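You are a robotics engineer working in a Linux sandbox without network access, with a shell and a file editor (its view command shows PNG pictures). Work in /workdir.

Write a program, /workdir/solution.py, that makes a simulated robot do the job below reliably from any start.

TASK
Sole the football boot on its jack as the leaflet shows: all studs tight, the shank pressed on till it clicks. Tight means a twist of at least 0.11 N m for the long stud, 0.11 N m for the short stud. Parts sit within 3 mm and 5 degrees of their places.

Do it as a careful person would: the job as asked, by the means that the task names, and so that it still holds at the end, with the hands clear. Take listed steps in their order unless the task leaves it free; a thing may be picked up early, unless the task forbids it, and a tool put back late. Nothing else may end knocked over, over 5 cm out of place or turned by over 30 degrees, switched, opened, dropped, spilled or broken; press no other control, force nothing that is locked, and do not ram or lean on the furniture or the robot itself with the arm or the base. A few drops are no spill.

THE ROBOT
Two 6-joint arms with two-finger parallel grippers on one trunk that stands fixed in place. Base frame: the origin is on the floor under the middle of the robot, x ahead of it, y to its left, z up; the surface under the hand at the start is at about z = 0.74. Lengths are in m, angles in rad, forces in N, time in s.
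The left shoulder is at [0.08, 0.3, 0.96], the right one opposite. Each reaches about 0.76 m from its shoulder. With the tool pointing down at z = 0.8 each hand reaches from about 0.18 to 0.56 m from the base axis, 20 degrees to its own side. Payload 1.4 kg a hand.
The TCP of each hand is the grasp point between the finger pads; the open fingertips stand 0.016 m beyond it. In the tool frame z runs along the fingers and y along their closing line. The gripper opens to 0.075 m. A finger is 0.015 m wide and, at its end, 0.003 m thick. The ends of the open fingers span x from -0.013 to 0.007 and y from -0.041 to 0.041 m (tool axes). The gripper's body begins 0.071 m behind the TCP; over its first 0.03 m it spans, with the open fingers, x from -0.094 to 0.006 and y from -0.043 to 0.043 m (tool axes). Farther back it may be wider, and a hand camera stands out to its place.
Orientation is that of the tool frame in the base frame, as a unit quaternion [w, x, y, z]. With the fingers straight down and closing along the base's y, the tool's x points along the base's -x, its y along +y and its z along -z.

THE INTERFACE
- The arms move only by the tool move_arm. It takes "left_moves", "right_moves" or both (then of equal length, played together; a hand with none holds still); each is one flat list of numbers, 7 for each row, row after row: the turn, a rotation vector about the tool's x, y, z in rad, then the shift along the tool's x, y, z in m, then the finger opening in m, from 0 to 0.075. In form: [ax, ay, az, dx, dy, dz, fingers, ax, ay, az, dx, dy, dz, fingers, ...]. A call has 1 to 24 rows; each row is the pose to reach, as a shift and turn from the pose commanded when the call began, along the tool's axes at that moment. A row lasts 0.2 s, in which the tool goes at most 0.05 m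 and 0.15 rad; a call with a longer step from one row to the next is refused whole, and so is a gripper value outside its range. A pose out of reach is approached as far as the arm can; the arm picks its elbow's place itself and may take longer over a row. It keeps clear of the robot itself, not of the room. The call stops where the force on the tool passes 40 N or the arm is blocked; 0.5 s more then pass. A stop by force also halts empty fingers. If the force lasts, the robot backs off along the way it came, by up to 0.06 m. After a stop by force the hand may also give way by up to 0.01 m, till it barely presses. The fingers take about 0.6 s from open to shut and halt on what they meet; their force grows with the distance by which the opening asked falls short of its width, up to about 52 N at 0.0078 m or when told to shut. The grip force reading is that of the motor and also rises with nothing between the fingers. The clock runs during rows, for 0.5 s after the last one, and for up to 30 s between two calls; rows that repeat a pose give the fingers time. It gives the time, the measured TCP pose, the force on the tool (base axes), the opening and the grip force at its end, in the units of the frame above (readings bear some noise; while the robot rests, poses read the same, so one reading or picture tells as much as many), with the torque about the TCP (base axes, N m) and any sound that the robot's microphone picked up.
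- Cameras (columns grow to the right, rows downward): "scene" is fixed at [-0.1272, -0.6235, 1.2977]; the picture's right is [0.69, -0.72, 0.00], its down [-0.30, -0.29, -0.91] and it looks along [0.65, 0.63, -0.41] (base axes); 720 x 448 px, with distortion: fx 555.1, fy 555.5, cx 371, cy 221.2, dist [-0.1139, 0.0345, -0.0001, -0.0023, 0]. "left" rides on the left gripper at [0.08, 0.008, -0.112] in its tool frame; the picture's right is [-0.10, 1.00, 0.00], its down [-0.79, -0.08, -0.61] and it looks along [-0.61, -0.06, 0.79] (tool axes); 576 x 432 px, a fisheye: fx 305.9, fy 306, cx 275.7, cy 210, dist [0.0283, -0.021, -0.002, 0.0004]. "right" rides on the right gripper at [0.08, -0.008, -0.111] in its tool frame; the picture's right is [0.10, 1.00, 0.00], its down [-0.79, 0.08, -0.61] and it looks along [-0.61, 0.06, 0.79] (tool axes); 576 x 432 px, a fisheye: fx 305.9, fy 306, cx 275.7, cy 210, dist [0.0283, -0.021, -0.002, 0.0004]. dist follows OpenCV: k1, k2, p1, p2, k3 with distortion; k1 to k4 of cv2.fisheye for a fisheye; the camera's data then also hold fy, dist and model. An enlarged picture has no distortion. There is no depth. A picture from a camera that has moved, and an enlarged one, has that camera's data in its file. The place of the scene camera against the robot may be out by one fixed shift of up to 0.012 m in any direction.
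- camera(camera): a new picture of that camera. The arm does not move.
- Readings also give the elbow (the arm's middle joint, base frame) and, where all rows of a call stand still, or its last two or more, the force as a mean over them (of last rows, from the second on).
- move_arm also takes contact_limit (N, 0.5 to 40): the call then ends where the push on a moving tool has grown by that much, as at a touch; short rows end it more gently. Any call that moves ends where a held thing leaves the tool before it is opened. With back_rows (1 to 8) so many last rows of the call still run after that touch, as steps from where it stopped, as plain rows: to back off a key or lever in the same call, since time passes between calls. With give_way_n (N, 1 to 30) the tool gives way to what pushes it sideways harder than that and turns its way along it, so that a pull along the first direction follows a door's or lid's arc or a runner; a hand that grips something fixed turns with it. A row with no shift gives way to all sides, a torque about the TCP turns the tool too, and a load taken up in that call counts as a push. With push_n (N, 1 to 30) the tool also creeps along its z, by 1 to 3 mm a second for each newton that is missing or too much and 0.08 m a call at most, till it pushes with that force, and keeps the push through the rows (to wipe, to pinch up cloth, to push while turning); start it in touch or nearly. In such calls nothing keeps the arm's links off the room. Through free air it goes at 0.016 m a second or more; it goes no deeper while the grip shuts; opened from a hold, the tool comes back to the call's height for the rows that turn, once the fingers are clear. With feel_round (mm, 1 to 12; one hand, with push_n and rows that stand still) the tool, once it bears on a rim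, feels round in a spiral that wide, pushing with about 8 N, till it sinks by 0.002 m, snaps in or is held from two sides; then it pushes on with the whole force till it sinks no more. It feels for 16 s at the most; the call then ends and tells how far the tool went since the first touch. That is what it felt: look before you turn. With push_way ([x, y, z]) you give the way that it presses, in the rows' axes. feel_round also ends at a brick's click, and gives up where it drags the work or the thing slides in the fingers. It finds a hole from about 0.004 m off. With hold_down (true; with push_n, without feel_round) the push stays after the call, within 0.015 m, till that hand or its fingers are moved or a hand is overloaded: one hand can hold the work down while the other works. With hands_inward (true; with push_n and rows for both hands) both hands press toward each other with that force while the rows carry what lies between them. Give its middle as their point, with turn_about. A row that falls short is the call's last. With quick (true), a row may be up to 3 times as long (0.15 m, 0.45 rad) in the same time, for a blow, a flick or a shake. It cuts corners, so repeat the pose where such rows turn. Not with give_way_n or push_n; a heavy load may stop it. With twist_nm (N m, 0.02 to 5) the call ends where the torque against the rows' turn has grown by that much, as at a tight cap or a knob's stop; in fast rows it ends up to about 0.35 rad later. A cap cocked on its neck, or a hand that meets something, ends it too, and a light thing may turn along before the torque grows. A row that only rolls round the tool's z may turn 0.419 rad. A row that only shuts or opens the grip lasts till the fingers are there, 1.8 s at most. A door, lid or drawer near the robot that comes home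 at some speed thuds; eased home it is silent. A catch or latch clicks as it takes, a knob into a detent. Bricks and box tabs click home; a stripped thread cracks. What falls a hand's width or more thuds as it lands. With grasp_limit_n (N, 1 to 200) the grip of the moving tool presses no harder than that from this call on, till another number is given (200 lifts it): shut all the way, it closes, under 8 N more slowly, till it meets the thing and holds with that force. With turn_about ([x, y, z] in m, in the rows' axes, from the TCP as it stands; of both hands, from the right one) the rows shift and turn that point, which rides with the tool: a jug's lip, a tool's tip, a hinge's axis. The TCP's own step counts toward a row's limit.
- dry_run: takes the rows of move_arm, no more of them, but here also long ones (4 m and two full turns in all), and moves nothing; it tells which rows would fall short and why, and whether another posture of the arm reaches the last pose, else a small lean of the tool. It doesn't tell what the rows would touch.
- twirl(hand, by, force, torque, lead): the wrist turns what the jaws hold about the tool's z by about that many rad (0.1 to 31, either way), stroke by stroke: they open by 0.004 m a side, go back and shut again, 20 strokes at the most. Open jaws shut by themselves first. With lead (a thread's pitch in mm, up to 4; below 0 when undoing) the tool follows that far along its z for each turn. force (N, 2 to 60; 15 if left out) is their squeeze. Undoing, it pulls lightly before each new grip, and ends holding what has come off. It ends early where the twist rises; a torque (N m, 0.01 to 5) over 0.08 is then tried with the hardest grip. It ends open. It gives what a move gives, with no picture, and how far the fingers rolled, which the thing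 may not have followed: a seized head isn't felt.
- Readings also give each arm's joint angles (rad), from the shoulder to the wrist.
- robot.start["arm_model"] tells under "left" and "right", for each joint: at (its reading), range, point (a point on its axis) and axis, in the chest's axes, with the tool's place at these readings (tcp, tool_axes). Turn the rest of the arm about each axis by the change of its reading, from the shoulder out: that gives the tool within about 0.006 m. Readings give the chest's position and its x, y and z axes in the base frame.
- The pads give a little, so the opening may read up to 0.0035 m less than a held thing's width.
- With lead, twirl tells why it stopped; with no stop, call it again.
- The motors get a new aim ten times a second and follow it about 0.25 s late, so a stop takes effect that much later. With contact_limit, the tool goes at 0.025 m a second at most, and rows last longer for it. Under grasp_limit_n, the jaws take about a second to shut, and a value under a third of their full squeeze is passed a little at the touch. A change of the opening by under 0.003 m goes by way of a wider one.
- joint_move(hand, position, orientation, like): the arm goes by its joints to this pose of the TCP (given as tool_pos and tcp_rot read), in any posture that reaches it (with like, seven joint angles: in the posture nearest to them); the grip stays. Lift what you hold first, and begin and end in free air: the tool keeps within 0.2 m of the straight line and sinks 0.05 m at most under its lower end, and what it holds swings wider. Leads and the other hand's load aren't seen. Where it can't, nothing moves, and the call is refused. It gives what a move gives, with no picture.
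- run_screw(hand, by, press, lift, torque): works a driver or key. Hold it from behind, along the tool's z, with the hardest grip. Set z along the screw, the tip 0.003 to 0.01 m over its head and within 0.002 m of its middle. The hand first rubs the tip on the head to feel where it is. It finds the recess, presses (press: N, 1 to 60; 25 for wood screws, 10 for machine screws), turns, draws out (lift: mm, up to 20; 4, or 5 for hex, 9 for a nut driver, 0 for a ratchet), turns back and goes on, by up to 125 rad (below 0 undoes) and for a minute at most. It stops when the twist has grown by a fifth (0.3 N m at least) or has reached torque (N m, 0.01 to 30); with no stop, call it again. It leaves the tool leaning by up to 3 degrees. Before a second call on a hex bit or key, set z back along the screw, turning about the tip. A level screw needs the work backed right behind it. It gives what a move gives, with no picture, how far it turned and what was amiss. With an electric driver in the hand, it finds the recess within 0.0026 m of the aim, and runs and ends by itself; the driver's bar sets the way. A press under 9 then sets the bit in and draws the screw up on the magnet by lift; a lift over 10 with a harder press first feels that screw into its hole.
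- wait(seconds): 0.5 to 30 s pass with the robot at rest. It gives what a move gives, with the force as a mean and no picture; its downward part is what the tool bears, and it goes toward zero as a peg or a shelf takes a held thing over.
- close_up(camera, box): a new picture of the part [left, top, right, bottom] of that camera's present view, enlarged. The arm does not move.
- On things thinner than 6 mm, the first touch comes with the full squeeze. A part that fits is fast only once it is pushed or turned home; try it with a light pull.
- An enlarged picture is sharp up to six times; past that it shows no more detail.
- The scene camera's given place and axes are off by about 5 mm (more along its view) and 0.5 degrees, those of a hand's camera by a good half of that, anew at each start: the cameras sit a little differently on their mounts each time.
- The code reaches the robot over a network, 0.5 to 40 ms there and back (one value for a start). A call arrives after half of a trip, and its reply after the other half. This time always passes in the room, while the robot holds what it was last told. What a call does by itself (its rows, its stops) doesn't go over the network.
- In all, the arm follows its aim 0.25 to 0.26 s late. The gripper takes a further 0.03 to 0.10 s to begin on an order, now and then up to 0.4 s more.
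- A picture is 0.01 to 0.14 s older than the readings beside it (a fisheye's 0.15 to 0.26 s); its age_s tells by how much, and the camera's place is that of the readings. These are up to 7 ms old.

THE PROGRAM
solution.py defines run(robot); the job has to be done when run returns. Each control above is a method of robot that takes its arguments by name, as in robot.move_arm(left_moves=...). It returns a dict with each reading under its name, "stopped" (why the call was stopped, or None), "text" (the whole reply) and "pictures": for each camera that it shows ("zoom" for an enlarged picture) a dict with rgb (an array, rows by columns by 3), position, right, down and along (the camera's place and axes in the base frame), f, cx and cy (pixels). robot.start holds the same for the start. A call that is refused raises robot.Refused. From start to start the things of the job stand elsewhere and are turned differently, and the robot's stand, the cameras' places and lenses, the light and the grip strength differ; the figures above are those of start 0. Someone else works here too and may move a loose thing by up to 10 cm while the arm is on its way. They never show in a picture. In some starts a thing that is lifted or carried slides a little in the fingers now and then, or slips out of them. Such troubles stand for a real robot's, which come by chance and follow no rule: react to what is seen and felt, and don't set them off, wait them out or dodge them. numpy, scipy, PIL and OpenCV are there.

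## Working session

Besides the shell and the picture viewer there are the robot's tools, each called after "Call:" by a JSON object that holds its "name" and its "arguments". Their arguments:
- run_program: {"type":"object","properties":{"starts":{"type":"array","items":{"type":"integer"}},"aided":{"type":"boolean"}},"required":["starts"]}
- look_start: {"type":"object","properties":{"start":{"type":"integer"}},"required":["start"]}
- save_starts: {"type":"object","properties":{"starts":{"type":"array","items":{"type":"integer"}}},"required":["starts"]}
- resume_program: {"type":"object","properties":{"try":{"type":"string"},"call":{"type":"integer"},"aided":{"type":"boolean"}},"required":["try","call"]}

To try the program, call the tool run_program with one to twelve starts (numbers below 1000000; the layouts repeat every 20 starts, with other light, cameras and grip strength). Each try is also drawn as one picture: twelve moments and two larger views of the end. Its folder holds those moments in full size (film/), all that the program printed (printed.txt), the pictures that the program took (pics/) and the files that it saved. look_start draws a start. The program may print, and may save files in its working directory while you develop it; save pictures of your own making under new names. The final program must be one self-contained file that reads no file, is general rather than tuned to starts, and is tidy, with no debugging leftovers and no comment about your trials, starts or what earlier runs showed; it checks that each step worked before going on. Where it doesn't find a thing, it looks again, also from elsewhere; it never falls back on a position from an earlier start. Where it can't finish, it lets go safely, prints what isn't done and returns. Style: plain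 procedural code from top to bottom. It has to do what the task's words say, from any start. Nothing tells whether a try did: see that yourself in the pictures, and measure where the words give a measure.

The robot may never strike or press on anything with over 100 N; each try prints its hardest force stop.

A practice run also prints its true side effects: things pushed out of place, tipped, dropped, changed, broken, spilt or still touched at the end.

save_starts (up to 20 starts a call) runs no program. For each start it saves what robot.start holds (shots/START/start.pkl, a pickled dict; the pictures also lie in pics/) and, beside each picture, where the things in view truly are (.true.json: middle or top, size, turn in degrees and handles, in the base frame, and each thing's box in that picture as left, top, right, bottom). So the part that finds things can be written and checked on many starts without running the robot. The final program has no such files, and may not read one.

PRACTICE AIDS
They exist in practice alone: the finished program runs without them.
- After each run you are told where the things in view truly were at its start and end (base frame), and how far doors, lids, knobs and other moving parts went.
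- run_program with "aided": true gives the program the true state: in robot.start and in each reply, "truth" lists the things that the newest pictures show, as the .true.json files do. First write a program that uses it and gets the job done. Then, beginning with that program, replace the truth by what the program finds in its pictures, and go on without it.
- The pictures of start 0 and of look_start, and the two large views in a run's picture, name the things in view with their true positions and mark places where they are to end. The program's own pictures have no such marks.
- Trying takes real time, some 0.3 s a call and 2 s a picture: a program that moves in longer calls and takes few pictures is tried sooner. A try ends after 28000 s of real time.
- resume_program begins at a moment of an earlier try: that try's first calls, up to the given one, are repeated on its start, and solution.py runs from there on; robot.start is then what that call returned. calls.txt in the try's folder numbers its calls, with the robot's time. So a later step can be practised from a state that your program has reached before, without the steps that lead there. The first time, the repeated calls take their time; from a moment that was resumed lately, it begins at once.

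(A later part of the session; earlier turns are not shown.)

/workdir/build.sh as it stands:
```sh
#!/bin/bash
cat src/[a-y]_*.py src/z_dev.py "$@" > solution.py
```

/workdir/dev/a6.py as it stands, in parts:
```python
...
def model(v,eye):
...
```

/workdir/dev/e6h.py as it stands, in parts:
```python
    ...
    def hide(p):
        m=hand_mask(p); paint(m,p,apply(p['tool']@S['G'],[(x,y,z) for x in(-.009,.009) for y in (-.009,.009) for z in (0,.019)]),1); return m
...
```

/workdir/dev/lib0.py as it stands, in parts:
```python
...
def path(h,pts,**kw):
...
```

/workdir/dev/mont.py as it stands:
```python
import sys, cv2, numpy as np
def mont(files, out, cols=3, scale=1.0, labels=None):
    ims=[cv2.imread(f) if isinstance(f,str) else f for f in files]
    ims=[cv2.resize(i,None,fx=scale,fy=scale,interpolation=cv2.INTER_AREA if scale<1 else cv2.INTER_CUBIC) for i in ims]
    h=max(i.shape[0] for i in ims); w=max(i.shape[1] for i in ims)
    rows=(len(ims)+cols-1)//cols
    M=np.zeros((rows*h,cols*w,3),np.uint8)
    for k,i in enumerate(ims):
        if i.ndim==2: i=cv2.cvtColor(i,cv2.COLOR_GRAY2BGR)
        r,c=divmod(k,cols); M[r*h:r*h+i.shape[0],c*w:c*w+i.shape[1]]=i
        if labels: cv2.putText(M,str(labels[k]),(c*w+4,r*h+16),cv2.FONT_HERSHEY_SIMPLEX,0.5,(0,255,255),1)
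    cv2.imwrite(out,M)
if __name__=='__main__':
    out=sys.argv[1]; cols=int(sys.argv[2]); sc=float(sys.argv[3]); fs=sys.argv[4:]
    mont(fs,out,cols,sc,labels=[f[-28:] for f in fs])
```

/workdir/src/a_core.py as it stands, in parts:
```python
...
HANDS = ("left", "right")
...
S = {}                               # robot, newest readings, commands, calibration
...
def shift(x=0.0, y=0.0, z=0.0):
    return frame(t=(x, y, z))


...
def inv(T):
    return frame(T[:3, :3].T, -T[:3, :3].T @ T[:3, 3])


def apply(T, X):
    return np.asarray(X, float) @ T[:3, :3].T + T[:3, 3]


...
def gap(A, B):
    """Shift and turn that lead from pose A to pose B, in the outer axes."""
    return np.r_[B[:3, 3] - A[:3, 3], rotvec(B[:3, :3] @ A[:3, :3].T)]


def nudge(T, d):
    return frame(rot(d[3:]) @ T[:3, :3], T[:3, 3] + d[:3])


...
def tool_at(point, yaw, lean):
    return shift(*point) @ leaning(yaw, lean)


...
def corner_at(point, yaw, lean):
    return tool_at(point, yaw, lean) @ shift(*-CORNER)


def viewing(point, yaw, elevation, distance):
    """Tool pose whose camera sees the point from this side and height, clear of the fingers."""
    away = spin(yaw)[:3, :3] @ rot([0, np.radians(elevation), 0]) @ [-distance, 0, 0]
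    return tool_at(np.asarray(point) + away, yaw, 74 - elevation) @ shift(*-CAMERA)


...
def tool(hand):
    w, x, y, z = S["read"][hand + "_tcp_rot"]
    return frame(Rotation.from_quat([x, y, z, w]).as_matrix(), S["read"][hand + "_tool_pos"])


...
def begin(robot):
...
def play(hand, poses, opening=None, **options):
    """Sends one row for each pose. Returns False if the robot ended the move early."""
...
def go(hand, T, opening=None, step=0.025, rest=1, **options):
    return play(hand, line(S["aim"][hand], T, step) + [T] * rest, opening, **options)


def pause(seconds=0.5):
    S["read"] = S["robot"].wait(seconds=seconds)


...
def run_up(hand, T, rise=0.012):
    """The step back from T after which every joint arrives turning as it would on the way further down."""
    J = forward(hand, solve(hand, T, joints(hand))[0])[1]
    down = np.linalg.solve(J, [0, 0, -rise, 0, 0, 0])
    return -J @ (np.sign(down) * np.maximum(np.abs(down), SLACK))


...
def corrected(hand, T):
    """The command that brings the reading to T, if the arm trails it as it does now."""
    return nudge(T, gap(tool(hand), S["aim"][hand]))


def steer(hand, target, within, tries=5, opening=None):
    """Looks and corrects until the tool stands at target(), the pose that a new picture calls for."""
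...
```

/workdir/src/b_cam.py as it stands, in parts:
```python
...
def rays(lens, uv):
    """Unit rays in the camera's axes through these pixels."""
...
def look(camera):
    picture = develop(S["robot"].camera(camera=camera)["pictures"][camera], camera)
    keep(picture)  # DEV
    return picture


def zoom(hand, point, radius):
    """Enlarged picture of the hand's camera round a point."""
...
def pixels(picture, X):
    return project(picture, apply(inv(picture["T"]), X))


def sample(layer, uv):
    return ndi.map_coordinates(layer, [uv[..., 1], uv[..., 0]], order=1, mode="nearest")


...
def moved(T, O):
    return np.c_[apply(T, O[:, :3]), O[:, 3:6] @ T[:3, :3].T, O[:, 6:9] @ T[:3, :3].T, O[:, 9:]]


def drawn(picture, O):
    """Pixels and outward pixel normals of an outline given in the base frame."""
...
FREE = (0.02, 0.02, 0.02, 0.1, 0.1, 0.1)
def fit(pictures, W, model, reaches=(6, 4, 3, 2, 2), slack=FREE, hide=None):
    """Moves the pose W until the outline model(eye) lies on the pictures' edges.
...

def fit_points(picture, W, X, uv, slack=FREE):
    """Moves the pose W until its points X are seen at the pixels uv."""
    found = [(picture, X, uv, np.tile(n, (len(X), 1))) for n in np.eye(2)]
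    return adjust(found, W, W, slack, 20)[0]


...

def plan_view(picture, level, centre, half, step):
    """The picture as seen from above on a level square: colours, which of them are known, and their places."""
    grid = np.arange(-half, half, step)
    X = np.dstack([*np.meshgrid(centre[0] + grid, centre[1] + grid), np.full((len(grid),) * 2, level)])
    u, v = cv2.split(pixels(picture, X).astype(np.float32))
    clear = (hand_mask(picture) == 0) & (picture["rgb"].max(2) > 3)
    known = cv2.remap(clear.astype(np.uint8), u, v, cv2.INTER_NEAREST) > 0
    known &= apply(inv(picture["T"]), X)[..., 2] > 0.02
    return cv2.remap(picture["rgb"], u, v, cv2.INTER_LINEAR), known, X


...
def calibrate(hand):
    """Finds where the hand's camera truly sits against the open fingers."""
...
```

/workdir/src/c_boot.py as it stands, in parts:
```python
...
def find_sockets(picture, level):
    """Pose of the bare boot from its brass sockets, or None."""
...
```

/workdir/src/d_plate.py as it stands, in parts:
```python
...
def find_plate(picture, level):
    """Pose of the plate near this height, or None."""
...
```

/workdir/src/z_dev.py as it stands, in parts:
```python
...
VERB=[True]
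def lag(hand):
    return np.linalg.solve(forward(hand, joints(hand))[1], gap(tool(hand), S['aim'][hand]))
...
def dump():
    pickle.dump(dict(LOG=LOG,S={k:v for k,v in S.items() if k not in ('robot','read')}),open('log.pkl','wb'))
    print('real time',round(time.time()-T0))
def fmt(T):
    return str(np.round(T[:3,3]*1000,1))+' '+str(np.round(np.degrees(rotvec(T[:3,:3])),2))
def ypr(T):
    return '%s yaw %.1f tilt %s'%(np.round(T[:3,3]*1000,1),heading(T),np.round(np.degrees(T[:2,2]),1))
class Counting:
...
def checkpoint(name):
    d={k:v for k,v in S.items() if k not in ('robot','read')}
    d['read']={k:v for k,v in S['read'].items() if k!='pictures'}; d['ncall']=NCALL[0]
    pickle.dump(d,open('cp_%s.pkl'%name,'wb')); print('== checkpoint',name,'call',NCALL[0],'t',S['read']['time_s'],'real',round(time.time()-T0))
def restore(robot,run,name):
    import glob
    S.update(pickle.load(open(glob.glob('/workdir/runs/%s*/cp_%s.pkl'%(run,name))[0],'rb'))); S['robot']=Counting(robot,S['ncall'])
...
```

Call:
{"name": "run_program", "arguments": {"starts": [0]}}

```text
start 0: the program crashed; ended at 39 s after 37 calls; force stops 0; side effects: fb plate is still touched; picture: runs/014_start0/film.png
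truly, at the start (base frame, m): sole plate middle [0.556, 0.372, 0.761], turned 24.0 degrees; long stud middle [0.414, -0.147, 0.76], turned -93.0 degrees; long stud middle [0.461, -0.2, 0.76], turned -93.0 degrees; short stud middle [0.417, -0.097, 0.758], turned -93.0 degrees; short stud middle [0.411, -0.197, 0.758], turned -93.0 degrees; short stud middle [0.467, -0.1, 0.758], turned -93.0 degrees; short stud middle [0.464, -0.15, 0.758], turned -93.0 degrees; shank middle [0.595, -0.109, 0.744], turned -58.0 degrees; stud holder middle [0.439, -0.149, 0.747], turned -93.0 degrees; plate rest middle [0.552, 0.373, 0.747], turned 24.0 degrees; football boot middle [0.538, 0.087, 0.833], turned -90.0 degrees; leaflet middle [0.788, -0.168, 0.873], turned -91.0 degrees
truly, at the end (base frame, m): sole plate middle [0.539, 0.091, 0.931], turned -87.0 degrees; long stud middle [0.414, -0.147, 0.76], turned -93.0 degrees; long stud middle [0.461, -0.2, 0.76], turned -93.0 degrees; short stud middle [0.417, -0.097, 0.758], turned -93.0 degrees; short stud middle [0.411, -0.197, 0.758], turned -93.0 degrees; short stud middle [0.467, -0.1, 0.758], turned -93.0 degrees; short stud middle [0.464, -0.15, 0.758], turned -93.0 degrees; shank middle [0.595, -0.109, 0.744], turned -58.0 degrees; football boot middle [0.538, 0.087, 0.833], turned -90.0 degrees; plate rest middle [0.552, 0.373, 0.747], turned 24.0 degrees; stud holder middle [0.439, -0.149, 0.747], turned -93.0 degrees; leaflet middle [0.788, -0.168, 0.873], turned -91.0 degrees
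 err [0.6 2.  2.2] lag [ 3  4  4 -5 -3  4] F [-0.2, 0.4, 1.0] T [0.03, -0.03, 0.01] w 0.075 0.0
 plate [557.6 371.3 761.6] yaw 25.2 tilt [-0.7 -1.5] 0.81 [0.18 0.09 0.08 2.48 0.72 1.01]
   miss [ 0.1 -0.1  1.2  2.8 -2.  -1.3]
 plate [557.6 371.3 761.6] yaw 25.2 tilt [-0.7 -1.5] 0.81 [0.18 0.09 0.08 2.48 0.72 1.01]
   miss [  0.2   0.3 -10.8   2.6  -2.   -1.2]
l t=24.5 err [1.1 2.9 2.9] lag [ 5  5  4 -4 -1  6] F [0.2, 0.6, 0.2] T [0.02, 0.01, 0.0] w 0.075 0.1
 plate [557.1 371.  761.7] yaw 25.3 tilt [-0.7 -1.5] 0.79 [0.15 0.1  0.07 2.31 0.65 1.08]
   miss [-1.  -1.2 -0.5  1.   2.2  0.8]
l t=26.8 err [0.9 2.2 3.2] lag [ 4  7  1 -3 -2  5] F [0.2, 0.1, 0.9] T [0.01, 0.03, 0.01] w 0.075 0.1
 plate [557.1 371.1 761.7] yaw 25.3 tilt [-0.7 -1.5] 0.77 [0.15 0.1  0.07 2.26 0.66 1.01]
   miss [ 0.3  0.7 -0.4 -1.1  0.9  0.7]
l t=29.2 err [0.8 2.7 2.7] lag [ 6  5  4 -6  1  5] F [-0.5, 0.2, 0.8] T [0.01, 0.04, 0.01] w 0.075 0.1
 plate [557.1 371.3 761.8] yaw 25.3 tilt [-0.7 -1.5] 0.79 [0.14 0.1  0.07 2.27 0.65 1.08]
   miss [ 0.  -0.3  0.7  2.2 -1.9 -0.2]
l t=30.4 err [1.3 2.3 2.9] lag [5 6 1 1 2 6] F [-0.2, 1.1, 1.1] T [0.01, 0.05, 0.01] w 0.0568 52.5
l t=32.3 err [ -9.6   1.4 -11.4] lag [  5 -17  -9 -14   2   4] F [-0.5, 0.2, -2.5] T [0.03, 0.02, 0.02] w 0.0568 52.0
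held [-0.1 -0.1  0.2] [ 0.17  0.13 -0.05] 0.7747035573122529
== checkpoint plateheld call 34 t 32.3 real 79
l t=34.3 err [ -7.    1.2 -11.9] lag [  4 -15 -10 -18   2   3] F [0.3, 0.0, -2.0] T [0.0, 0.04, 0.0] w 0.0568 51.9
l t=39.0 err [-1.3  5.2 -4.6] lag [  3   0 -12  -1 -20 -10] F [-4.0, 1.0, -3.4] T [0.06, 0.02, 0.02] w 0.0568 51.6
 plate [522.6  80.1 931.8] yaw -83.0 tilt [5.5 0.5] 0.56 0.37
Traceback (most recent call last):
  File "solution.py", line 698, in run
    steer('left',lambda:over_boot(.010),.0008)
    ~~~~~^^^^^^^^^^^^^^^^^^^^^^^^^^^^^^^^^^^^^
  File "solution.py", line 213, in steer
    T = target()
  File "solution.py", line 698, in <lambda>
    steer('left',lambda:over_boot(.010),.0008)
                        ~~~~~~~~~^^^^^^
  File "solution.py", line 693, in over_boot
    W=Wp[0]@inv(G)@inv(S['last'])@tool('left')@G
      ~~~~~^~~~~~~
ValueError: matmul: Input operand 0 does not have enough dimensions (has 0, gufunc core with signature (n?,k),(k,m?)->(n?,m?) requires 1)
```

```bash
cd /workdir && head -24 runs/014_start0/printed.txt; python3 - <<'EOF'
import glob,sys,cv2
sys.path.insert(0,'dev')
from mont import mont
f=sorted(glob.glob('runs/014_start0/pics/*.png'))
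print([x[-13:-4] for x in f])
sel=[f[5],f[-3],f[-2],f[-1]]
mont(sel,'dev/m1.png',4,.85,labels=[x[-14:] for x in sel])
EOF
```

```text
fingers [-1.07206154  0.95590419 -1.24001024] 0.9
fingers [-1.9826057  -0.21861397  0.36248069] 1.0
r t=3.2 err [-0.4 -0.2 -1.2] lag [ 1 -3  0 -3  0 -5] F [-1.3, -0.2, -1.0] T [0.0, 0.01, 0.04] w 0.075 0.0
r t=5.8 err [-1.4 -2.6  0.9] lag [  2  17 -24  12  -2  -6] F [-4.0, -1.6, -2.2] T [0.02, 0.02, -0.01] w 0.075 0.1
boot [540.   81.2 893.7] yaw -88.5 tilt [0.1 2.3]
boot [538.4  80.3 895.2] yaw -88.3 tilt [0.6 2.4] 0.8522727272727273 [0.31573009 0.33881301 0.32807512 3.23378317 1.82498277 1.66302453]
l t=7.5 err [-1.5 -0.6  1.1] lag [-2  6 -4 -3 -4 -1] F [-2.1, -1.2, 0.0] T [0.0, 0.02, 0.0] w 0.075 0.1
 plate [558.2 378.7 759.1] yaw 24.9 tilt [-0.4 -2. ] 0.86 1.0
l t=10.2 err [-0.5 -0.1  1.3] lag [-1  4 -2 -1 -4 -5] F [-3.3, -0.9, 0.4] T [0.0, 0.0, 0.02] w 0.075 0.1
 plate [556.8 375.3 758.6] yaw 24.8 tilt [ 0.  -1.8] 0.9 1.0
l t=14.7 err [-0.1  1.   1.2] lag [ 3  4 -2  1  1  1] F [-3.0, 0.7, -0.9] T [-0.03, 0.01, -0.01] w 0.075 0.0
 plate [558.2 376.2 761. ] yaw 24.2 tilt [-0.7 -1.8] 0.75 0.95
l t=17.1 err [-0.4 -0.7 -2.6] lag [-4 -9  6 -7 -9 -2] F [2.2, 0.0, -0.5] T [0.03, 0.02, 0.01] w 0.075 0.2
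 plate [558.  375.  762.1] yaw 25.4 tilt [-0.7 -1.6] 0.78 0.83
 plate [558.  374.9 762. ] yaw 25.4 tilt [-0.7 -1.6] 0.83 [0.25 0.08 0.15 3.35 1.14 1.02]
   miss [  0.4  -2.  -32.6 -12.4 -15.6   6. ]
l t=19.7 err [0.9 2.  3.3] lag [ 2  6  3 -5 -6  5] F [-0.5, 0.0, 0.1] T [0.03, 0.05, 0.01] w 0.075 0.0
 plate [557.7 371.4 761.5] yaw 25.3 tilt [-0.7 -1.5] 0.79 [0.18 0.09 0.09 2.74 0.77 1.04]
   miss [-1.6 -6.  -6.5 -2.9 12.4 -1.3]
l t=22.1 err [0.6 2.  2.2] lag [ 3  4  4 -5 -3  4] F [-0.2, 0.4, 1.0] T [0.03, -0.03, 0.01] w 0.075 0.0
 plate [557.6 371.3 761.6] yaw 25.2 tilt [-0.7 -1.5] 0.81 [0.18 0.09 0.08 2.48 0.72 1.01]
   miss [ 0.1 -0.1  1.2  2.8 -2.  -1.3]
 plate [557.6 371.3 761.6] yaw 25.2 tilt [-0.7 -1.5] 0.81 [0.18 0.09 0.08 2.48 0.72 1.01]
   miss [  0.2   0.3 -10.8   2.6  -2.   -1.2]
['/000_left', '000_right', '000_scene', '/002_left', '003_right', '007_right', '/008_zoom', '/010_left', '/011_zoom', '/013_left', '/014_zoom', '/017_left', '/018_zoom', '/020_left', '/021_left', '/024_left', '/026_left', '/027_left', '/029_left', '/032_left', '/034_left', '/035_zoom', '/039_left', '043_right']
```

View /workdir/dev/m1.png

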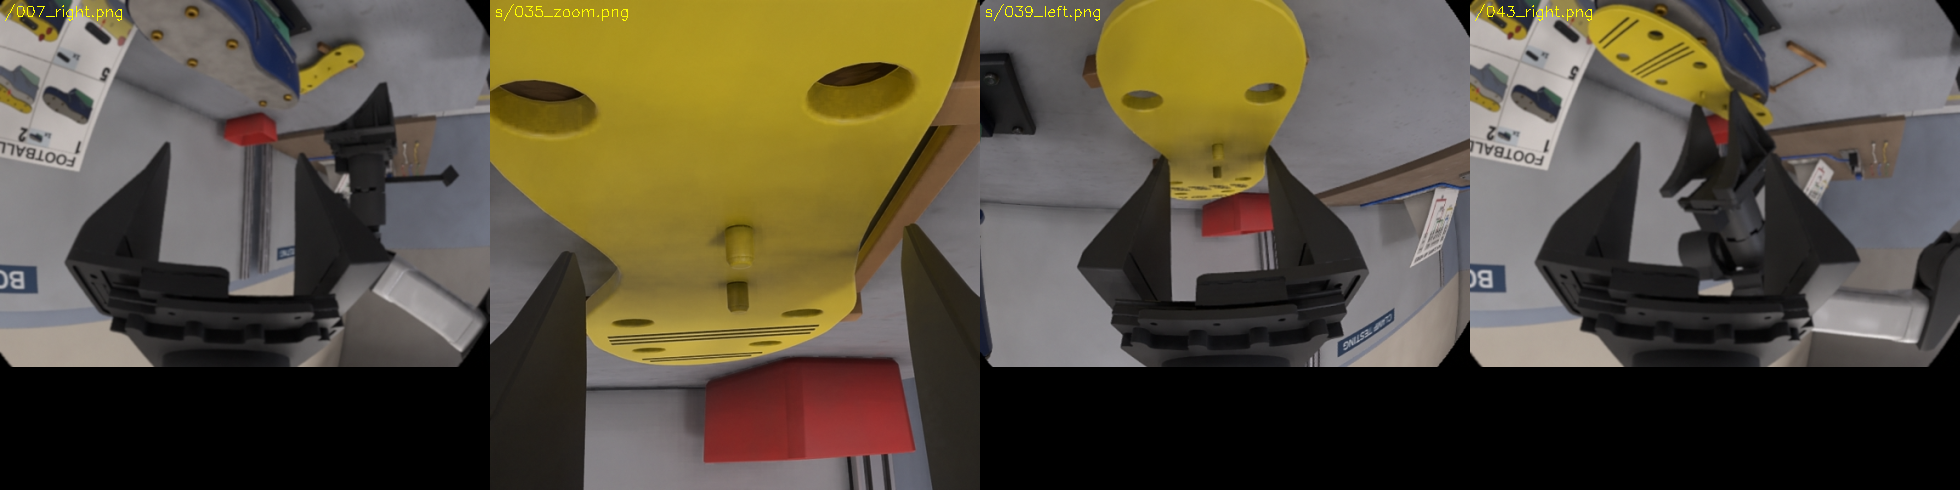

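```bash
cd /workdir && python3 - <<'EOF'
s=open('src/b_cam.py').read()
s=s.replace('''def fit_points(''','''def slide(picture, W, model, span, hide=None):
    """Shifts W across the line of sight, by up to span fisheye pixels, to where its outline has most contrast."""
    O = moved(W, model(apply(inv(W), picture["T"][:3, 3])))
    at, n = drawn(picture, O)
    seen = ((at > 0) & (at < picture["rgb"].shape[1::-1])).all(1)
    if hide:
        seen &= sample(hide(picture), at) == 0
    if not seen.any():
        return W
    O, at, n, scale = O[seen], at[seen], n[seen], picture["f"] / 300
    grid = np.linspace(-span, span, 25) * scale
    steps = np.stack(np.meshgrid(grid, grid), -1).reshape(-1, 1, 2)
    score = 0
    for layer in set(O[:, 9]):
        k = O[:, 9] == layer
        image, side = picture["layers"][int(layer)], n[k] * max(1.5, grid[1] - grid[0])
        rise = sample(image, at[k] + steps + side) - sample(image, at[k] + steps - side)
        score = score + np.clip(np.where(O[k, 10] == 0, np.abs(rise), rise * O[k, 10]), -20, 20).sum(1)
    middle = O[:, :3].mean(0)
    uv, away = pixels(picture, middle) + steps[score.argmax(), 0], np.linalg.norm(middle - picture["T"][:3, 3])
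    return shift(*apply(picture["T"], rays(picture, uv) * away) - middle) @ W


def fit_points(''')
s=s.replace('''def plan_view(''','''def track(picture, W, model, span=12, slack=FREE, hide=hand_mask):
    """Pose of a thing that is expected near W, and the share of its outline that was found."""
    W, share, spread = fit([picture], slide(picture, W, model, span, hide), model, (6, 4, 3, 2, 2), slack, hide)
    print("  track", picture["camera"], model.__name__, ypr(W), round(share, 2), np.round(np.sqrt(np.diag(spread)) * 1000, 1))  # DEV
    return W, share


def plan_view(''')
open('src/b_cam.py','w').write(s)
s=open('src/a_core.py').read()
s=s.replace("74 - elevation","70 - elevation")
open('src/a_core.py','w').write(s)
EOF
cat > dev/e9.py <<'EOF'
def run(robot):
    robot=Counting(robot); begin(robot); pause()
    for h in HANDS: calibrate(h)
    B0=np.array([.538,.087,.908])
    S['tag']='boot'
    go('left',tool_at((.40,.28,1.0),-10,35)); go('left',viewing(B0,-45,32,.28)); WbL=find_sockets(look('left'),.905)
    WbL,_=track(zoom('left',WbL[:3,3],.13),WbL,socket_outline,3)
    go('left',tool_at((.42,.3,1.0),-10,35))
    go('right',tool_at((.40,-.2,1.0),20,30)); go('right',viewing(B0+[0,-.02,0],42,32,.28))
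    Wb=find_sockets(look('right'),.905); print('boot',ypr(Wb))
    Wb,_=track(zoom('right',Wb[:3,3],.13),Wb,socket_outline,3)
    S['tag']='plate'
    go('left',viewing((.54,.38,.76),5,55,.3))
    Wp=[find_plate(look('left'),.759)]
    grip=corner_at((-.033,.008,-.004),4.6,40)
    def at_plate(z):
        Wp[0],sh=track(look('left'),Wp[0],plate_outline)
        return Wp[0]@shift(z=z)@grip
    go('left',Wp[0]@shift(z=.03)@grip)
    steer('left',lambda:at_plate(.008),.005)
    steer('left',lambda:at_plate(0),.0008)
    play('left',[S['aim']['left']]*2,0.0)
    go('left',shift(z=.04)@S['aim']['left'],step=.008)
    G0=inv(grip); W,sh=track(look('left'),tool('left')@G0,plate_outline); G=inv(tool('left'))@W; print('held',fmt(inv(G0)@G),sh)
    S['G']=G; S['Wb']=Wb; S['WbL']=WbL
    checkpoint('plateheld')
    over=corrected('left',WbL@shift(z=.04)@inv(G))
    up=S['aim']['left'].copy(); up[2,3]=over[2,3]+.01
    go('left',up); go('left',over)
    link=[Wb@inv(WbL)]
    def over_boot(z):
        W,sh=track(zoom('right',Wb[:3,3],.15),link[0]@tool('left')@G,plate_outline); link[0]=W@inv(tool('left')@G)
        print(' over',fmt(inv(Wb)@W))
        return inv(link[0])@Wb@shift(z=z)@inv(G)
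    steer('left',lambda:over_boot(.010),.0008)
    look('left')
    S['link']=link[0]
    checkpoint('platehover')
    for k in range(4):
        go('left',shift(z=-.003)@S['aim']['left']); over_boot(0)
    play('left',[S['aim']['left']]*3,0.075)
    go('left',shift(z=.03)@S['aim']['left'],step=.01)
    W,sh=track(zoom('right',Wb[:3,3],.15),Wb,plate_outline); print(fmt(inv(Wb)@W))
    S['tag']='onboot'
    go('right',viewing(B0+[0,-.03,0],60,30,.36))
    for yaw,el,d in ((-60,33,.25),(-20,35,.22),(10,30,.22)):
        go('left',viewing(B0,yaw,el,d)); W,_=track(look('left'),WbL,plate_outline)
        for x in (-.08,0,.08): zoom('left',apply(W,[x,0,0]),.06)
    go('left',tool_at((.40,.28,.98),-20,35))
    for yaw,el,d in ((70,30,.22),(35,32,.22)):
        go('right',viewing(B0+[0,-.03,0],yaw,el,d)); W,_=track(look('right'),Wb,plate_outline)
        for x in (-.08,0,.08): zoom('right',apply(W,[x,0,0]),.06)
    checkpoint('plateon')
    dump()
EOF
./build.sh dev/e9.py
```

```text
(no output)
```

Call:
{"name": "run_program", "arguments": {"starts": [0]}}

```text
start 0: the program ran to its end; ended at 68 s after 80 calls; force stops 0; side effects: none; picture: runs/015_start0/film.png
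truly, at the start (base frame, m): sole plate middle [0.556, 0.372, 0.761], turned 24.0 degrees; long stud middle [0.414, -0.147, 0.76], turned -93.0 degrees; long stud middle [0.461, -0.2, 0.76], turned -93.0 degrees; short stud middle [0.417, -0.097, 0.758], turned -93.0 degrees; short stud middle [0.411, -0.197, 0.758], turned -93.0 degrees; short stud middle [0.467, -0.1, 0.758], turned -93.0 degrees; short stud middle [0.464, -0.15, 0.758], turned -93.0 degrees; shank middle [0.595, -0.109, 0.744], turned -58.0 degrees; stud holder middle [0.439, -0.149, 0.747], turned -93.0 degrees; plate rest middle [0.552, 0.373, 0.747], turned 24.0 degrees; football boot middle [0.538, 0.087, 0.833], turned -90.0 degrees; leaflet middle [0.788, -0.168, 0.873], turned -91.0 degrees
truly, at the end (base frame, m): sole plate middle [0.537, 0.087, 0.909], turned -90.0 degrees; long stud middle [0.414, -0.147, 0.76], turned -93.0 degrees; long stud middle [0.461, -0.2, 0.76], turned -93.0 degrees; short stud middle [0.417, -0.097, 0.758], turned -93.0 degrees; short stud middle [0.411, -0.197, 0.758], turned -93.0 degrees; short stud middle [0.467, -0.1, 0.758], turned -93.0 degrees; short stud middle [0.464, -0.15, 0.758], turned -93.0 degrees; shank middle [0.595, -0.109, 0.744], turned -58.0 degrees; football boot middle [0.538, 0.087, 0.833], turned -90.0 degrees; plate rest middle [0.552, 0.373, 0.747], turned 24.0 degrees; stud holder middle [0.439, -0.149, 0.747], turned -93.0 degrees; leaflet middle [0.788, -0.168, 0.873], turned -91.0 degrees
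 err [-1.3  5.  -9. ] lag [  4 -20   9 -18 -16   0] F [3.3, 0.0, -0.3] T [0.07, 0.01, 0.0] w 0.0569 52.0
  track right plate_outline [537.4  79.6 900.2] yaw -88.2 tilt [1.2 2.6] 0.81 [0.2 0.3 0.3 2.8 1.8 2.1]
 over [ 1.2 -1.   5.4] [-0.31 -0.12  0.  ]
l t=49.0 err [-1.5  4.8 -6.6] lag [  4 -18  15 -24 -15   2] F [3.1, 0.1, 1.1] T [0.01, 0.07, -0.04] w 0.0569 52.3
  track right plate_outline [537.5  79.8 899.8] yaw -88.2 tilt [1.  2.8] 0.8 [0.3 0.3 0.3 2.8 1.8 2.1]
 over [ 1.  -0.8  5. ] [-0.21 -0.27  0.01]
l t=50.0 err [-1.2  5.1 -4.1] lag [  5 -11  10 -21 -14   1] F [3.0, 1.3, 1.5] T [-0.06, 0.02, -0.08] w 0.0569 51.7
  track right plate_outline [537.8  80.  899.4] yaw -88.2 tilt [0.7 2.9] 0.79 [0.3 0.3 0.3 2.8 1.8 2.1]
 over [ 0.7 -0.5  4.6] [ 0.09 -0.44  0.01]
l t=51.4 err [ 0.8  4.1 -4.3] lag [  4 -11   7  -8 -13   3] F [2.9, -0.2, 0.3] T [0.11, 0.01, -0.02] w 0.0752 0.1
l t=52.9 err [1.3 3.  0.2] lag [  3   7 -10   8 -11   2] F [-7.2, 1.1, -2.3] T [0.04, -0.02, 0.0] w 0.0752 0.0
  track right plate_outline [538.   80.4 895.2] yaw -88.4 tilt [0.6 2.9] 0.87 [0.2 0.3 0.3 2.8 1.6 1.9]
[ 0.1 -0.2  0.4] [ 0.2  -0.41 -0.23]
r t=54.7 err [ 0.3  1.  -2.8] lag [-1 -5 -4  4  3  0] F [1.4, 1.0, 0.8] T [-0.02, -0.05, -0.06] w 0.075 0.1
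l t=56.4 err [ 0.6 -0.8 -1.6] lag [ -1 -10  11  -8   2   6] F [1.9, -0.5, 1.4] T [0.03, 0.01, -0.01] w 0.0752 0.1
  track left plate_outline [540.4  89.2 908.3] yaw -88.8 tilt [-0.2 -0.9] 0.93 [0.3 0.2 0.3 3.6 2.  1.8]
l t=58.7 err [-0.2  0.8  0.6] lag [ 4  3 -3  1  8  4] F [-2.0, 1.9, -1.1] T [0.0, -0.02, -0.04] w 0.0752 0.1
  track left plate_outline [540.4  85.5 910.2] yaw -88.8 tilt [-0.9 -0.9] 0.99 [0.2 0.2 0.2 2.5 1.9 2.6]
l t=60.7 err [-0.2  0.4  0.8] lag [  1   9 -13  13   4   9] F [-1.5, 1.5, -0.9] T [-0.02, -0.01, -0.04] w 0.0752 0.0
  track left plate_outline [540.3  86.1 913.3] yaw -88.7 tilt [-1.6 -0.9] 0.95 [0.1 0.2 0.1 2.4 1.4 2.3]
l t=63.4 err [1.8 0.3 0. ] lag [ 0 -7  6  1 -3 -1] F [4.1, 0.1, 1.5] T [0.02, -0.02, 0.05] w 0.0752 0.1
r t=65.3 err [-0.5 -2.9  2.1] lag [  5  16 -21   9   1  -3] F [-7.3, -3.1, -2.9] T [-0.01, -0.03, -0.01] w 0.075 0.1
  track right plate_outline [539.   84.1 897.9] yaw -88.4 tilt [0.4 2.2] 0.93 [0.3 0.1 0.2 3.6 1.5 1.5]
r t=67.5 err [ 0.7 -1.2 -2.6] lag [ 5 -2 -6  4  9  5] F [0.7, 1.4, -0.7] T [0.02, -0.01, -0.01] w 0.075 0.1
  track right plate_outline [539.5  80.3 897.6] yaw -88.5 tilt [0.5 3. ] 0.95 [0.2 0.3 0.2 2.9 1.5 2. ]
== checkpoint plateon call 80 t 67.5 real 186
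real time 186
```

```bash
cd /workdir && sed -n '8,60p' runs/015_start0/printed.txt | cut -c1-170; python3 - <<'EOF'
import glob,sys,cv2
sys.path.insert(0,'dev')
from mont import mont
f=sorted(glob.glob('runs/015_start0/pics/*.png'))
sel=[f[-27],f[-26],f[-22],f[-21],f[-15],f[-14],f[-13],f[-1]]
mont(sel,'dev/m1.png',4,.8,labels=[x[-14:] for x in sel])
EOF
```

```text
r t=12.2 err [ 0.1 -1.8  0.7] lag [ 2  5 -5  1 -3  1] F [-1.6, -0.6, -1.1] T [0.03, 0.01, -0.04] w 0.075 0.1
boot [541.   81.7 893.2] yaw -88.6 tilt [0.1 2.4]
  track right socket_outline [538.3  80.6 894.7] yaw -88.2 tilt [0.8 2.5] 0.79 [0.3 0.4 0.4 3.5 2.  2. ]
l t=14.1 err [ 0.4 -2.1  1. ] lag [ -3  11 -13  13   7   5] F [-3.0, -0.5, -1.0] T [-0.03, -0.02, -0.03] w 0.075 0.1
 plate [557.6 379.2 759.2] yaw 24.8 tilt [-0.2 -2.1] 0.88 1.0
l t=16.4 err [-0.1  0.6  2.6] lag [ 4  8  0 -6  9  3] F [1.1, -0.3, 1.2] T [0.01, 0.06, -0.05] w 0.075 0.1
  track left plate_outline [558.  372.4 761.3] yaw 25.3 tilt [-0.7 -1.6] 0.81 [0.2 0.1 0.1 3.1 0.9 1. ]
   miss [  0.5  -6.7 -22.8  -4.4  -7.2  11.6]
l t=18.6 err [ 1.2 -0.7  3.2] lag [ -5   5   4  -5 -10   3] F [0.3, -0.7, 0.6] T [0.01, 0.01, -0.02] w 0.075 0.0
  track left plate_outline [556.7 373.2 761.9] yaw 25.5 tilt [-0.7 -1.5] 0.8 [0.2 0.1 0.1 2.4 0.7 1. ]
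   miss [ -2.6   1.9  -0.  -15.1  -0.3   1.3]
  track left plate_outline [556.7 373.4 761.9] yaw 25.5 tilt [-0.7 -1.5] 0.8 [0.2 0.1 0.1 2.4 0.7 1. ]
   miss [ -2.5   2.4  -8.  -14.9   0.1   1.6]
l t=20.9 err [0.8 0.6 2.5] lag [ 2  7  0 -1  2 -4] F [0.4, 0.0, 0.1] T [-0.02, -0.02, 0.01] w 0.075 0.0
  track left plate_outline [557.2 371.5 761.8] yaw 25.3 tilt [-0.6 -1.7] 0.79 [0.2 0.1 0.1 2.3 0.6 1.1]
   miss [ 0.9 -3.   0.5 15.3  5.8 -9.7]
l t=23.1 err [1.3 0.9 2.8] lag [ 5  7 -1  3  8 -1] F [-0.4, -0.4, 0.3] T [-0.01, -0.02, 0.0] w 0.075 0.1
  track left plate_outline [557.1 371.2 761.6] yaw 25.2 tilt [-0.7 -1.7] 0.78 [0.2 0.1 0.1 2.3 0.6 1. ]
   miss [-0.6 -0.6 -0.4  2.5  2.1  2.9]
l t=25.2 err [1.1 1.1 2.4] lag [ 6  7 -2  3 10 -3] F [0.1, -1.0, 1.9] T [-0.02, 0.06, -0.07] w 0.075 0.0
  track left plate_outline [557.1 370.5 761.7] yaw 25.2 tilt [-0.7 -1.7] 0.79 [0.2 0.1 0.1 2.3 0.7 1.1]
   miss [ 0.1 -0.9  0.4  2.6 -0.7 -1.7]
l t=27.4 err [1.5 0.6 3. ] lag [ 2  7  1  0  2 -7] F [-0.1, -0.2, 1.0] T [-0.03, 0.03, 0.01] w 0.075 0.0
  track left plate_outline [557.2 371.  761.9] yaw 25.2 tilt [-0.7 -1.6] 0.78 [0.2 0.1 0.1 2.3 0.7 1. ]
   miss [-0.2  1.  -0.4 -4.1  0.7 -4.1]
l t=29.6 err [0.7 1.4 2.3] lag [ 5  5  1 -3  5  0] F [-0.9, -0.4, 0.2] T [-0.04, 0.01, 0.0] w 0.075 0.1
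  track left plate_outline [556.9 371.1 761.8] yaw 25.2 tilt [-0.6 -1.7] 0.78 [0.1 0.1 0.1 2.3 0.6 1.1]
   miss [ 0.5 -0.7  0.7 -0.8 -4.8  4.7]
l t=30.8 err [0.6 1.5 2.3] lag [ 4  5  4 -7  3  0] F [0.6, 0.4, 1.6] T [-0.09, 0.07, 0.0] w 0.0569 51.2
l t=32.7 err [ -9.1   0.1 -10.8] lag [  2 -16  -9 -14   2  -1] F [0.0, 0.3, -1.7] T [-0.01, 0.03, 0.03] w 0.0569 51.5
  track left plate_outline [546.7 370.6 787.2] yaw 24.6 tilt [ 1.6 -1.6] 0.78 [0.2 0.1 0.1 2.6 0.7 1.4]
held [0.6 0.  0.9] [-0.3  -0.31 -0.31] 0.7760617760617761
== checkpoint plateheld call 32 t 32.7 real 73
l t=34.9 err [ -7.1  -0.7 -13. ] lag [  0 -13 -16 -16   3   1] F [-0.1, 0.3, -2.0] T [-0.01, 0.04, 0.02] w 0.0569 52.4
l t=39.6 err [-1.3  4.8 -4.8] lag [  3 -10   7 -16 -17  -7] F [-3.3, 0.3, -3.2] T [0.09, 0.03, 0.06] w 0.0569 51.5
  track right plate_outline [550.1  90.2 941.4] yaw -87.7 tilt [-0.7  1.4] 0.82 [0.3 0.4 0.3 2.6 2.1 2.9]
 over [-7.2 11.4 47.2] [1.54 0.99 0.49]
   miss [-10.5  -6.5 -38.2 -17.6  26.8  -8.1]
l t=41.8 err [-0.3  5.2 -7.8] lag [  3 -19  12 -18 -20  10] F [2.2, -0.2, -1.5] T [0.1, 0.01, -0.01] w 0.0569 51.5
  track right plate_outline [538.8  81.7 901.6] yaw -88.8 tilt [0.5 2.4] 0.82 [0.3 0.3 0.3 2.8 1.8 2.1]
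 over [-0.8  0.4  7. ] [ 0.32  0.11 -0.58]
   miss [-0.8 -0.8  2.9 -2.   5.3 10.2]
l t=43.8 err [ -0.6   5.5 -10.2] lag [  4 -21   6 -14 -21   4] F [2.9, -0.1, -1.4] T [0.05, 0.03, -0.03] w 0.0569 52.3
  track right plate_outline [538.3  81.3 902. ] yaw -88.0 tilt [1.1 2.4] 0.82 [0.2 0.3 0.3 2.8 1.8 2.1]
 over [-0.4 -0.   7.3] [-0.3   0.09  0.22]
   miss [ 0.1 -0.5  2.7 -1.5 -5.1 -4. ]
l t=46.1 err [ -0.4   6.9 -10.5] lag [  7 -22   6 -15 -18   3] F [-7.9, 1.1, -3.2] T [0.14, -0.04, 0.07] w 0.0569 52.1
  track right plate_outline [538.3  80.9 904.2] yaw -88.1 tilt [1.  2.2] 0.82 [0.3 0.3 0.3 2.8 1.8 2.1]
 over [ 0.1 -0.1  9.5] [-0.13  0.26  0.09]
   miss [ 0.2  0.1  0.4 -4.4 -2.3 -1.7]
== checkpoint platehover call 42 t 46.1 real 106
l t=47.1 err [-1.2  4.7 -9.6] lag [  3 -20   6 -14 -18   0] F [2.6, -0.5, -0.9] T [0.09, -0.01, 0.0] w 0.0569 51.8
  track right plate_outline [537.7  79.6 903. ] yaw -88.2 tilt [1.1 2.6] 0.82 [0.2 0.3 0.3 2.7 1.7 2.1]
```

View /workdir/dev/m1.png

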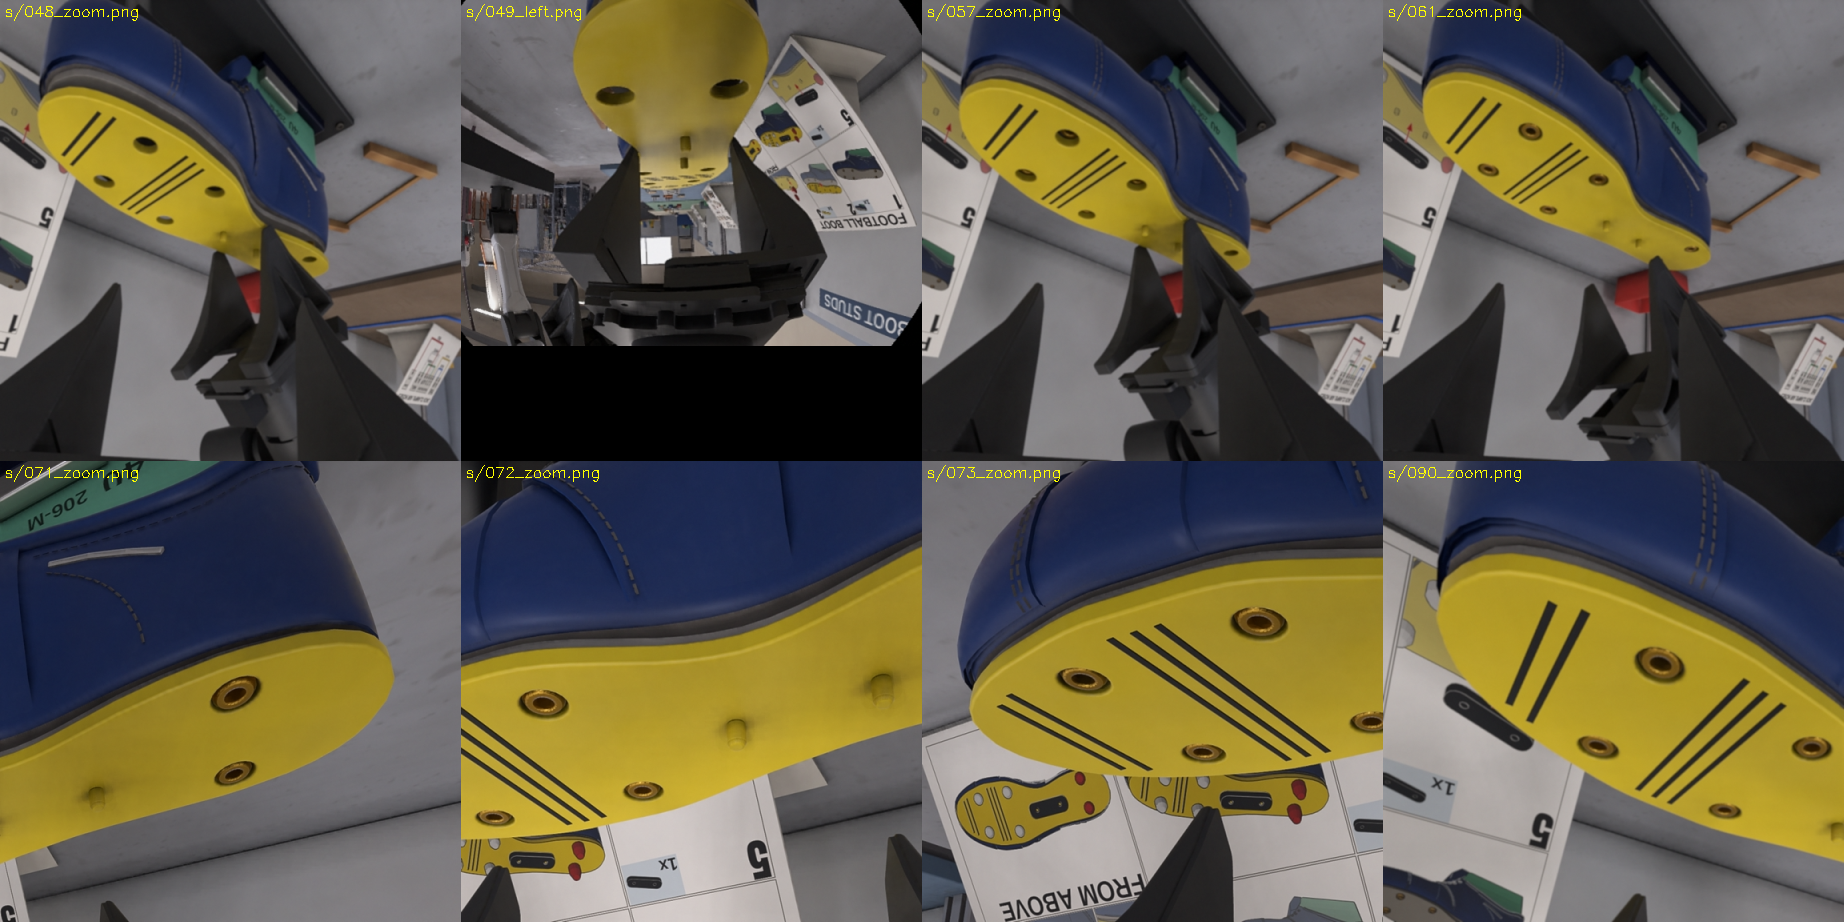

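```bash
cd /workdir && cat > dev/e10.py <<'EOF'
def run(robot):
    restore(robot,'015','plateon'); VERB[0]=False
    rng=np.random.default_rng(0)
    go('right',tool_at((.42,-.15,.98),30,35))
    for h,T in (('left',corner_at((.54,.185,.95),-10,35)),('right',corner_at((.511,-.0,.95),60,40))):
        go(h,T); b=run_up(h,T); print(h,np.round(b*1000))
        V={'A':(1,[1,1,.8,.6,.4,.2,0,0]),'B':(2,[.5,1,1,.8,.6,.4,.2,0,0]),'C':(2,[.5,1,1,.6,.35,.2,.12,.07,.04,.02,0,0]),'F':(2,[.5,1,1,.5,0,0]),
           'G':(1.5,[.5,1,1,.6,.4,.3,.25,.2,.16,.12,.08,.04,0,0]),'E':(1,[.8,.8,-.7,-.7,.6,.6,-.5,-.5,.42,.42,-.35,-.35,.28,.28,-.2,-.2,.14,.14,0,0])}
        for name,(m,fr) in V.items():
            E=[];Q=[]
            for k in range(7):
                Tk=nudge(T,np.r_[rng.normal(0,.0008,3),rng.normal(0,.002,3)])
                play(h,[nudge(Tk,b*m*f) for f in fr]); E.append(gap(Tk,tool(h))); Q.append(lag(h))
            a=tool(h); pause(2); c=gap(a,tool(h))
            E=np.array(E[1:])*1000; Q=np.array(Q[1:])*1000
            print(name,'mean',np.round(E.mean(0),1),'sd',np.round(E.std(0,ddof=1),2),'lag',np.round(Q.mean(0)),np.round(Q.std(0),1),'creep',np.round(c[:3]*1000,1))
        go(h,tool_at((.40,.3 if h=='left' else -.2,.98),0,35))
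    dump()
EOF
./build.sh dev/e10.py
```

```text
(no output)
```

Call:
{"name": "resume_program", "arguments": {"try": "015_start0", "call": 80}}

```text
start 0: the program ran to its end; ended at 346 s after 101 calls; force stops 0; side effects: none; picture: runs/016_start0/film.png
truly, at the start (base frame, m): sole plate middle [0.556, 0.372, 0.761], turned 24.0 degrees; long stud middle [0.414, -0.147, 0.76], turned -93.0 degrees; long stud middle [0.461, -0.2, 0.76], turned -93.0 degrees; short stud middle [0.417, -0.097, 0.758], turned -93.0 degrees; short stud middle [0.411, -0.197, 0.758], turned -93.0 degrees; short stud middle [0.467, -0.1, 0.758], turned -93.0 degrees; short stud middle [0.464, -0.15, 0.758], turned -93.0 degrees; shank middle [0.595, -0.109, 0.744], turned -58.0 degrees; stud holder middle [0.439, -0.149, 0.747], turned -93.0 degrees; plate rest middle [0.552, 0.373, 0.747], turned 24.0 degrees; football boot middle [0.538, 0.087, 0.833], turned -90.0 degrees; leaflet middle [0.788, -0.168, 0.873], turned -91.0 degrees
truly, at the end (base frame, m): sole plate middle [0.537, 0.087, 0.909], turned -90.0 degrees; long stud middle [0.414, -0.147, 0.76], turned -93.0 degrees; long stud middle [0.461, -0.2, 0.76], turned -93.0 degrees; short stud middle [0.417, -0.097, 0.758], turned -93.0 degrees; short stud middle [0.411, -0.197, 0.758], turned -93.0 degrees; short stud middle [0.467, -0.1, 0.758], turned -93.0 degrees; short stud middle [0.464, -0.15, 0.758], turned -93.0 degrees; shank middle [0.595, -0.109, 0.744], turned -58.0 degrees; stud holder middle [0.439, -0.149, 0.747], turned -93.0 degrees; football boot middle [0.538, 0.087, 0.833], turned -90.0 degrees; plate rest middle [0.552, 0.373, 0.747], turned 24.0 degrees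; leaflet middle [0.788, -0.168, 0.873], turned -91.0 degrees
left [ -1.  -3.  22.  25. -26. -21.]
A mean [-0.3 -0.4  4.2  5.3 -7.8 -5.8] sd [0.61 0.29 0.84 1.71 2.14 1.61] lag [-3.  7.  4. -4. -4.  6.] [0.5 2.5 6.1 4.8 2.  1.1] creep [ 0.   0.1 -0.2]
B mean [-0.5 -0.   3.3  4.5 -5.9 -4.7] sd [0.43 0.21 0.53 1.37 3.96 2.26] lag [-2.  7.  1. -3. -3.  6.] [0.9 4.6 7.4 6.3 2.  2.4] creep [ 0.   0.1 -0.1]
C mean [-0.5 -0.3  2.7  5.5 -6.8 -1.4] sd [0.38 0.26 0.92 2.13 3.65 1.93] lag [-3.  7. -1. -0. -7.  2.] [0.8 2.  3.4 4.  1.8 1.9] creep [ 0.   0.  -0.1]
F mean [-0.6 -0.8  3.4  5.  -6.  -2.9] sd [0.4  0.36 1.69 1.38 3.23 1.54] lag [-4.  6.  2. -4. -6.  3.] [1.1 2.2 4.7 4.  2.2 1.6] creep [ 0.   0.5 -0.4]
G mean [-0.4 -0.1  3.1  6.2 -5.6 -3. ] sd [0.26 0.32 0.9  2.71 2.44 1.78] lag [-3.  6.  2. -4. -6.  4.] [1.3 2.7 4.2 3.8 2.7 1.2] creep [ 0.   0.1 -0.1]
E mean [-0.6  0.3 -0.7  0.4  2.2  1.2] sd [0.71 0.47 0.85 1.53 1.79 2.06] lag [ 0.  0. -2. -0. -0. -1.] [1.3 1.1 3.8 2.  2.2 1.4] creep [0.1 0.  0.1]
right [ -3.   5.   1. -18.  21. -14.]
A mean [-1.2  1.2 -2.6 -4.2  9.1 -1.8] sd [0.39 0.39 0.69 1.51 1.48 1.45] lag [-3. -7.  5. -6. -2. -5.] [0.5 2.2 5.5 3.8 0.9 1.5] creep [ 0.  -0.1  0. ]
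B mean [-1.   1.2 -2.6 -6.2  8.8 -1.9] sd [0.33 0.2  0.57 2.04 1.86 2.07] lag [-4. -9.  8. -9. -4. -4.] [0.8 3.3 6.1 5.2 2.  2. ] creep [ 0.  -0.1 -0.1]
C mean [-1.2  1.2 -2.7 -6.2  6.8 -3.2] sd [0.38 0.39 0.6  1.12 3.37 1.59] lag [-4. -6.  2. -4. -6. -5.] [0.7 2.3 5.8 5.8 0.8 2.1] creep [ 0.  -0.1 -0.1]
F mean [-1.3  1.1 -3.8 -7.4 10.7 -2.1] sd [0.27 0.15 0.73 2.13 3.07 2.87] lag [ -4. -10.   6.  -8.  -5.  -5.] [1.2 3.1 6.1 6.  3.1 2.8] creep [ 0.  -0.1  0. ]
G mean [-1.4  1.4 -2.4 -5.7  7.7 -1.8] sd [0.33 0.44 0.22 2.22 2.57 2.39] lag [-5. -7.  5. -7. -5. -5.] [1.3 1.7 4.2 4.2 2.7 2. ] creep [ 0.  -0.1 -0.1]
E mean [-0.7  0.2  0.7 -2.3 -2.1  1. ] sd [0.56 0.14 1.06 2.42 2.   2.21] lag [-2.  3. -2. -1. -3.  1.] [0.9 0.9 4.1 3.4 1.9 2. ] creep [-0.3  0.4 -0.7]
real time 374
```

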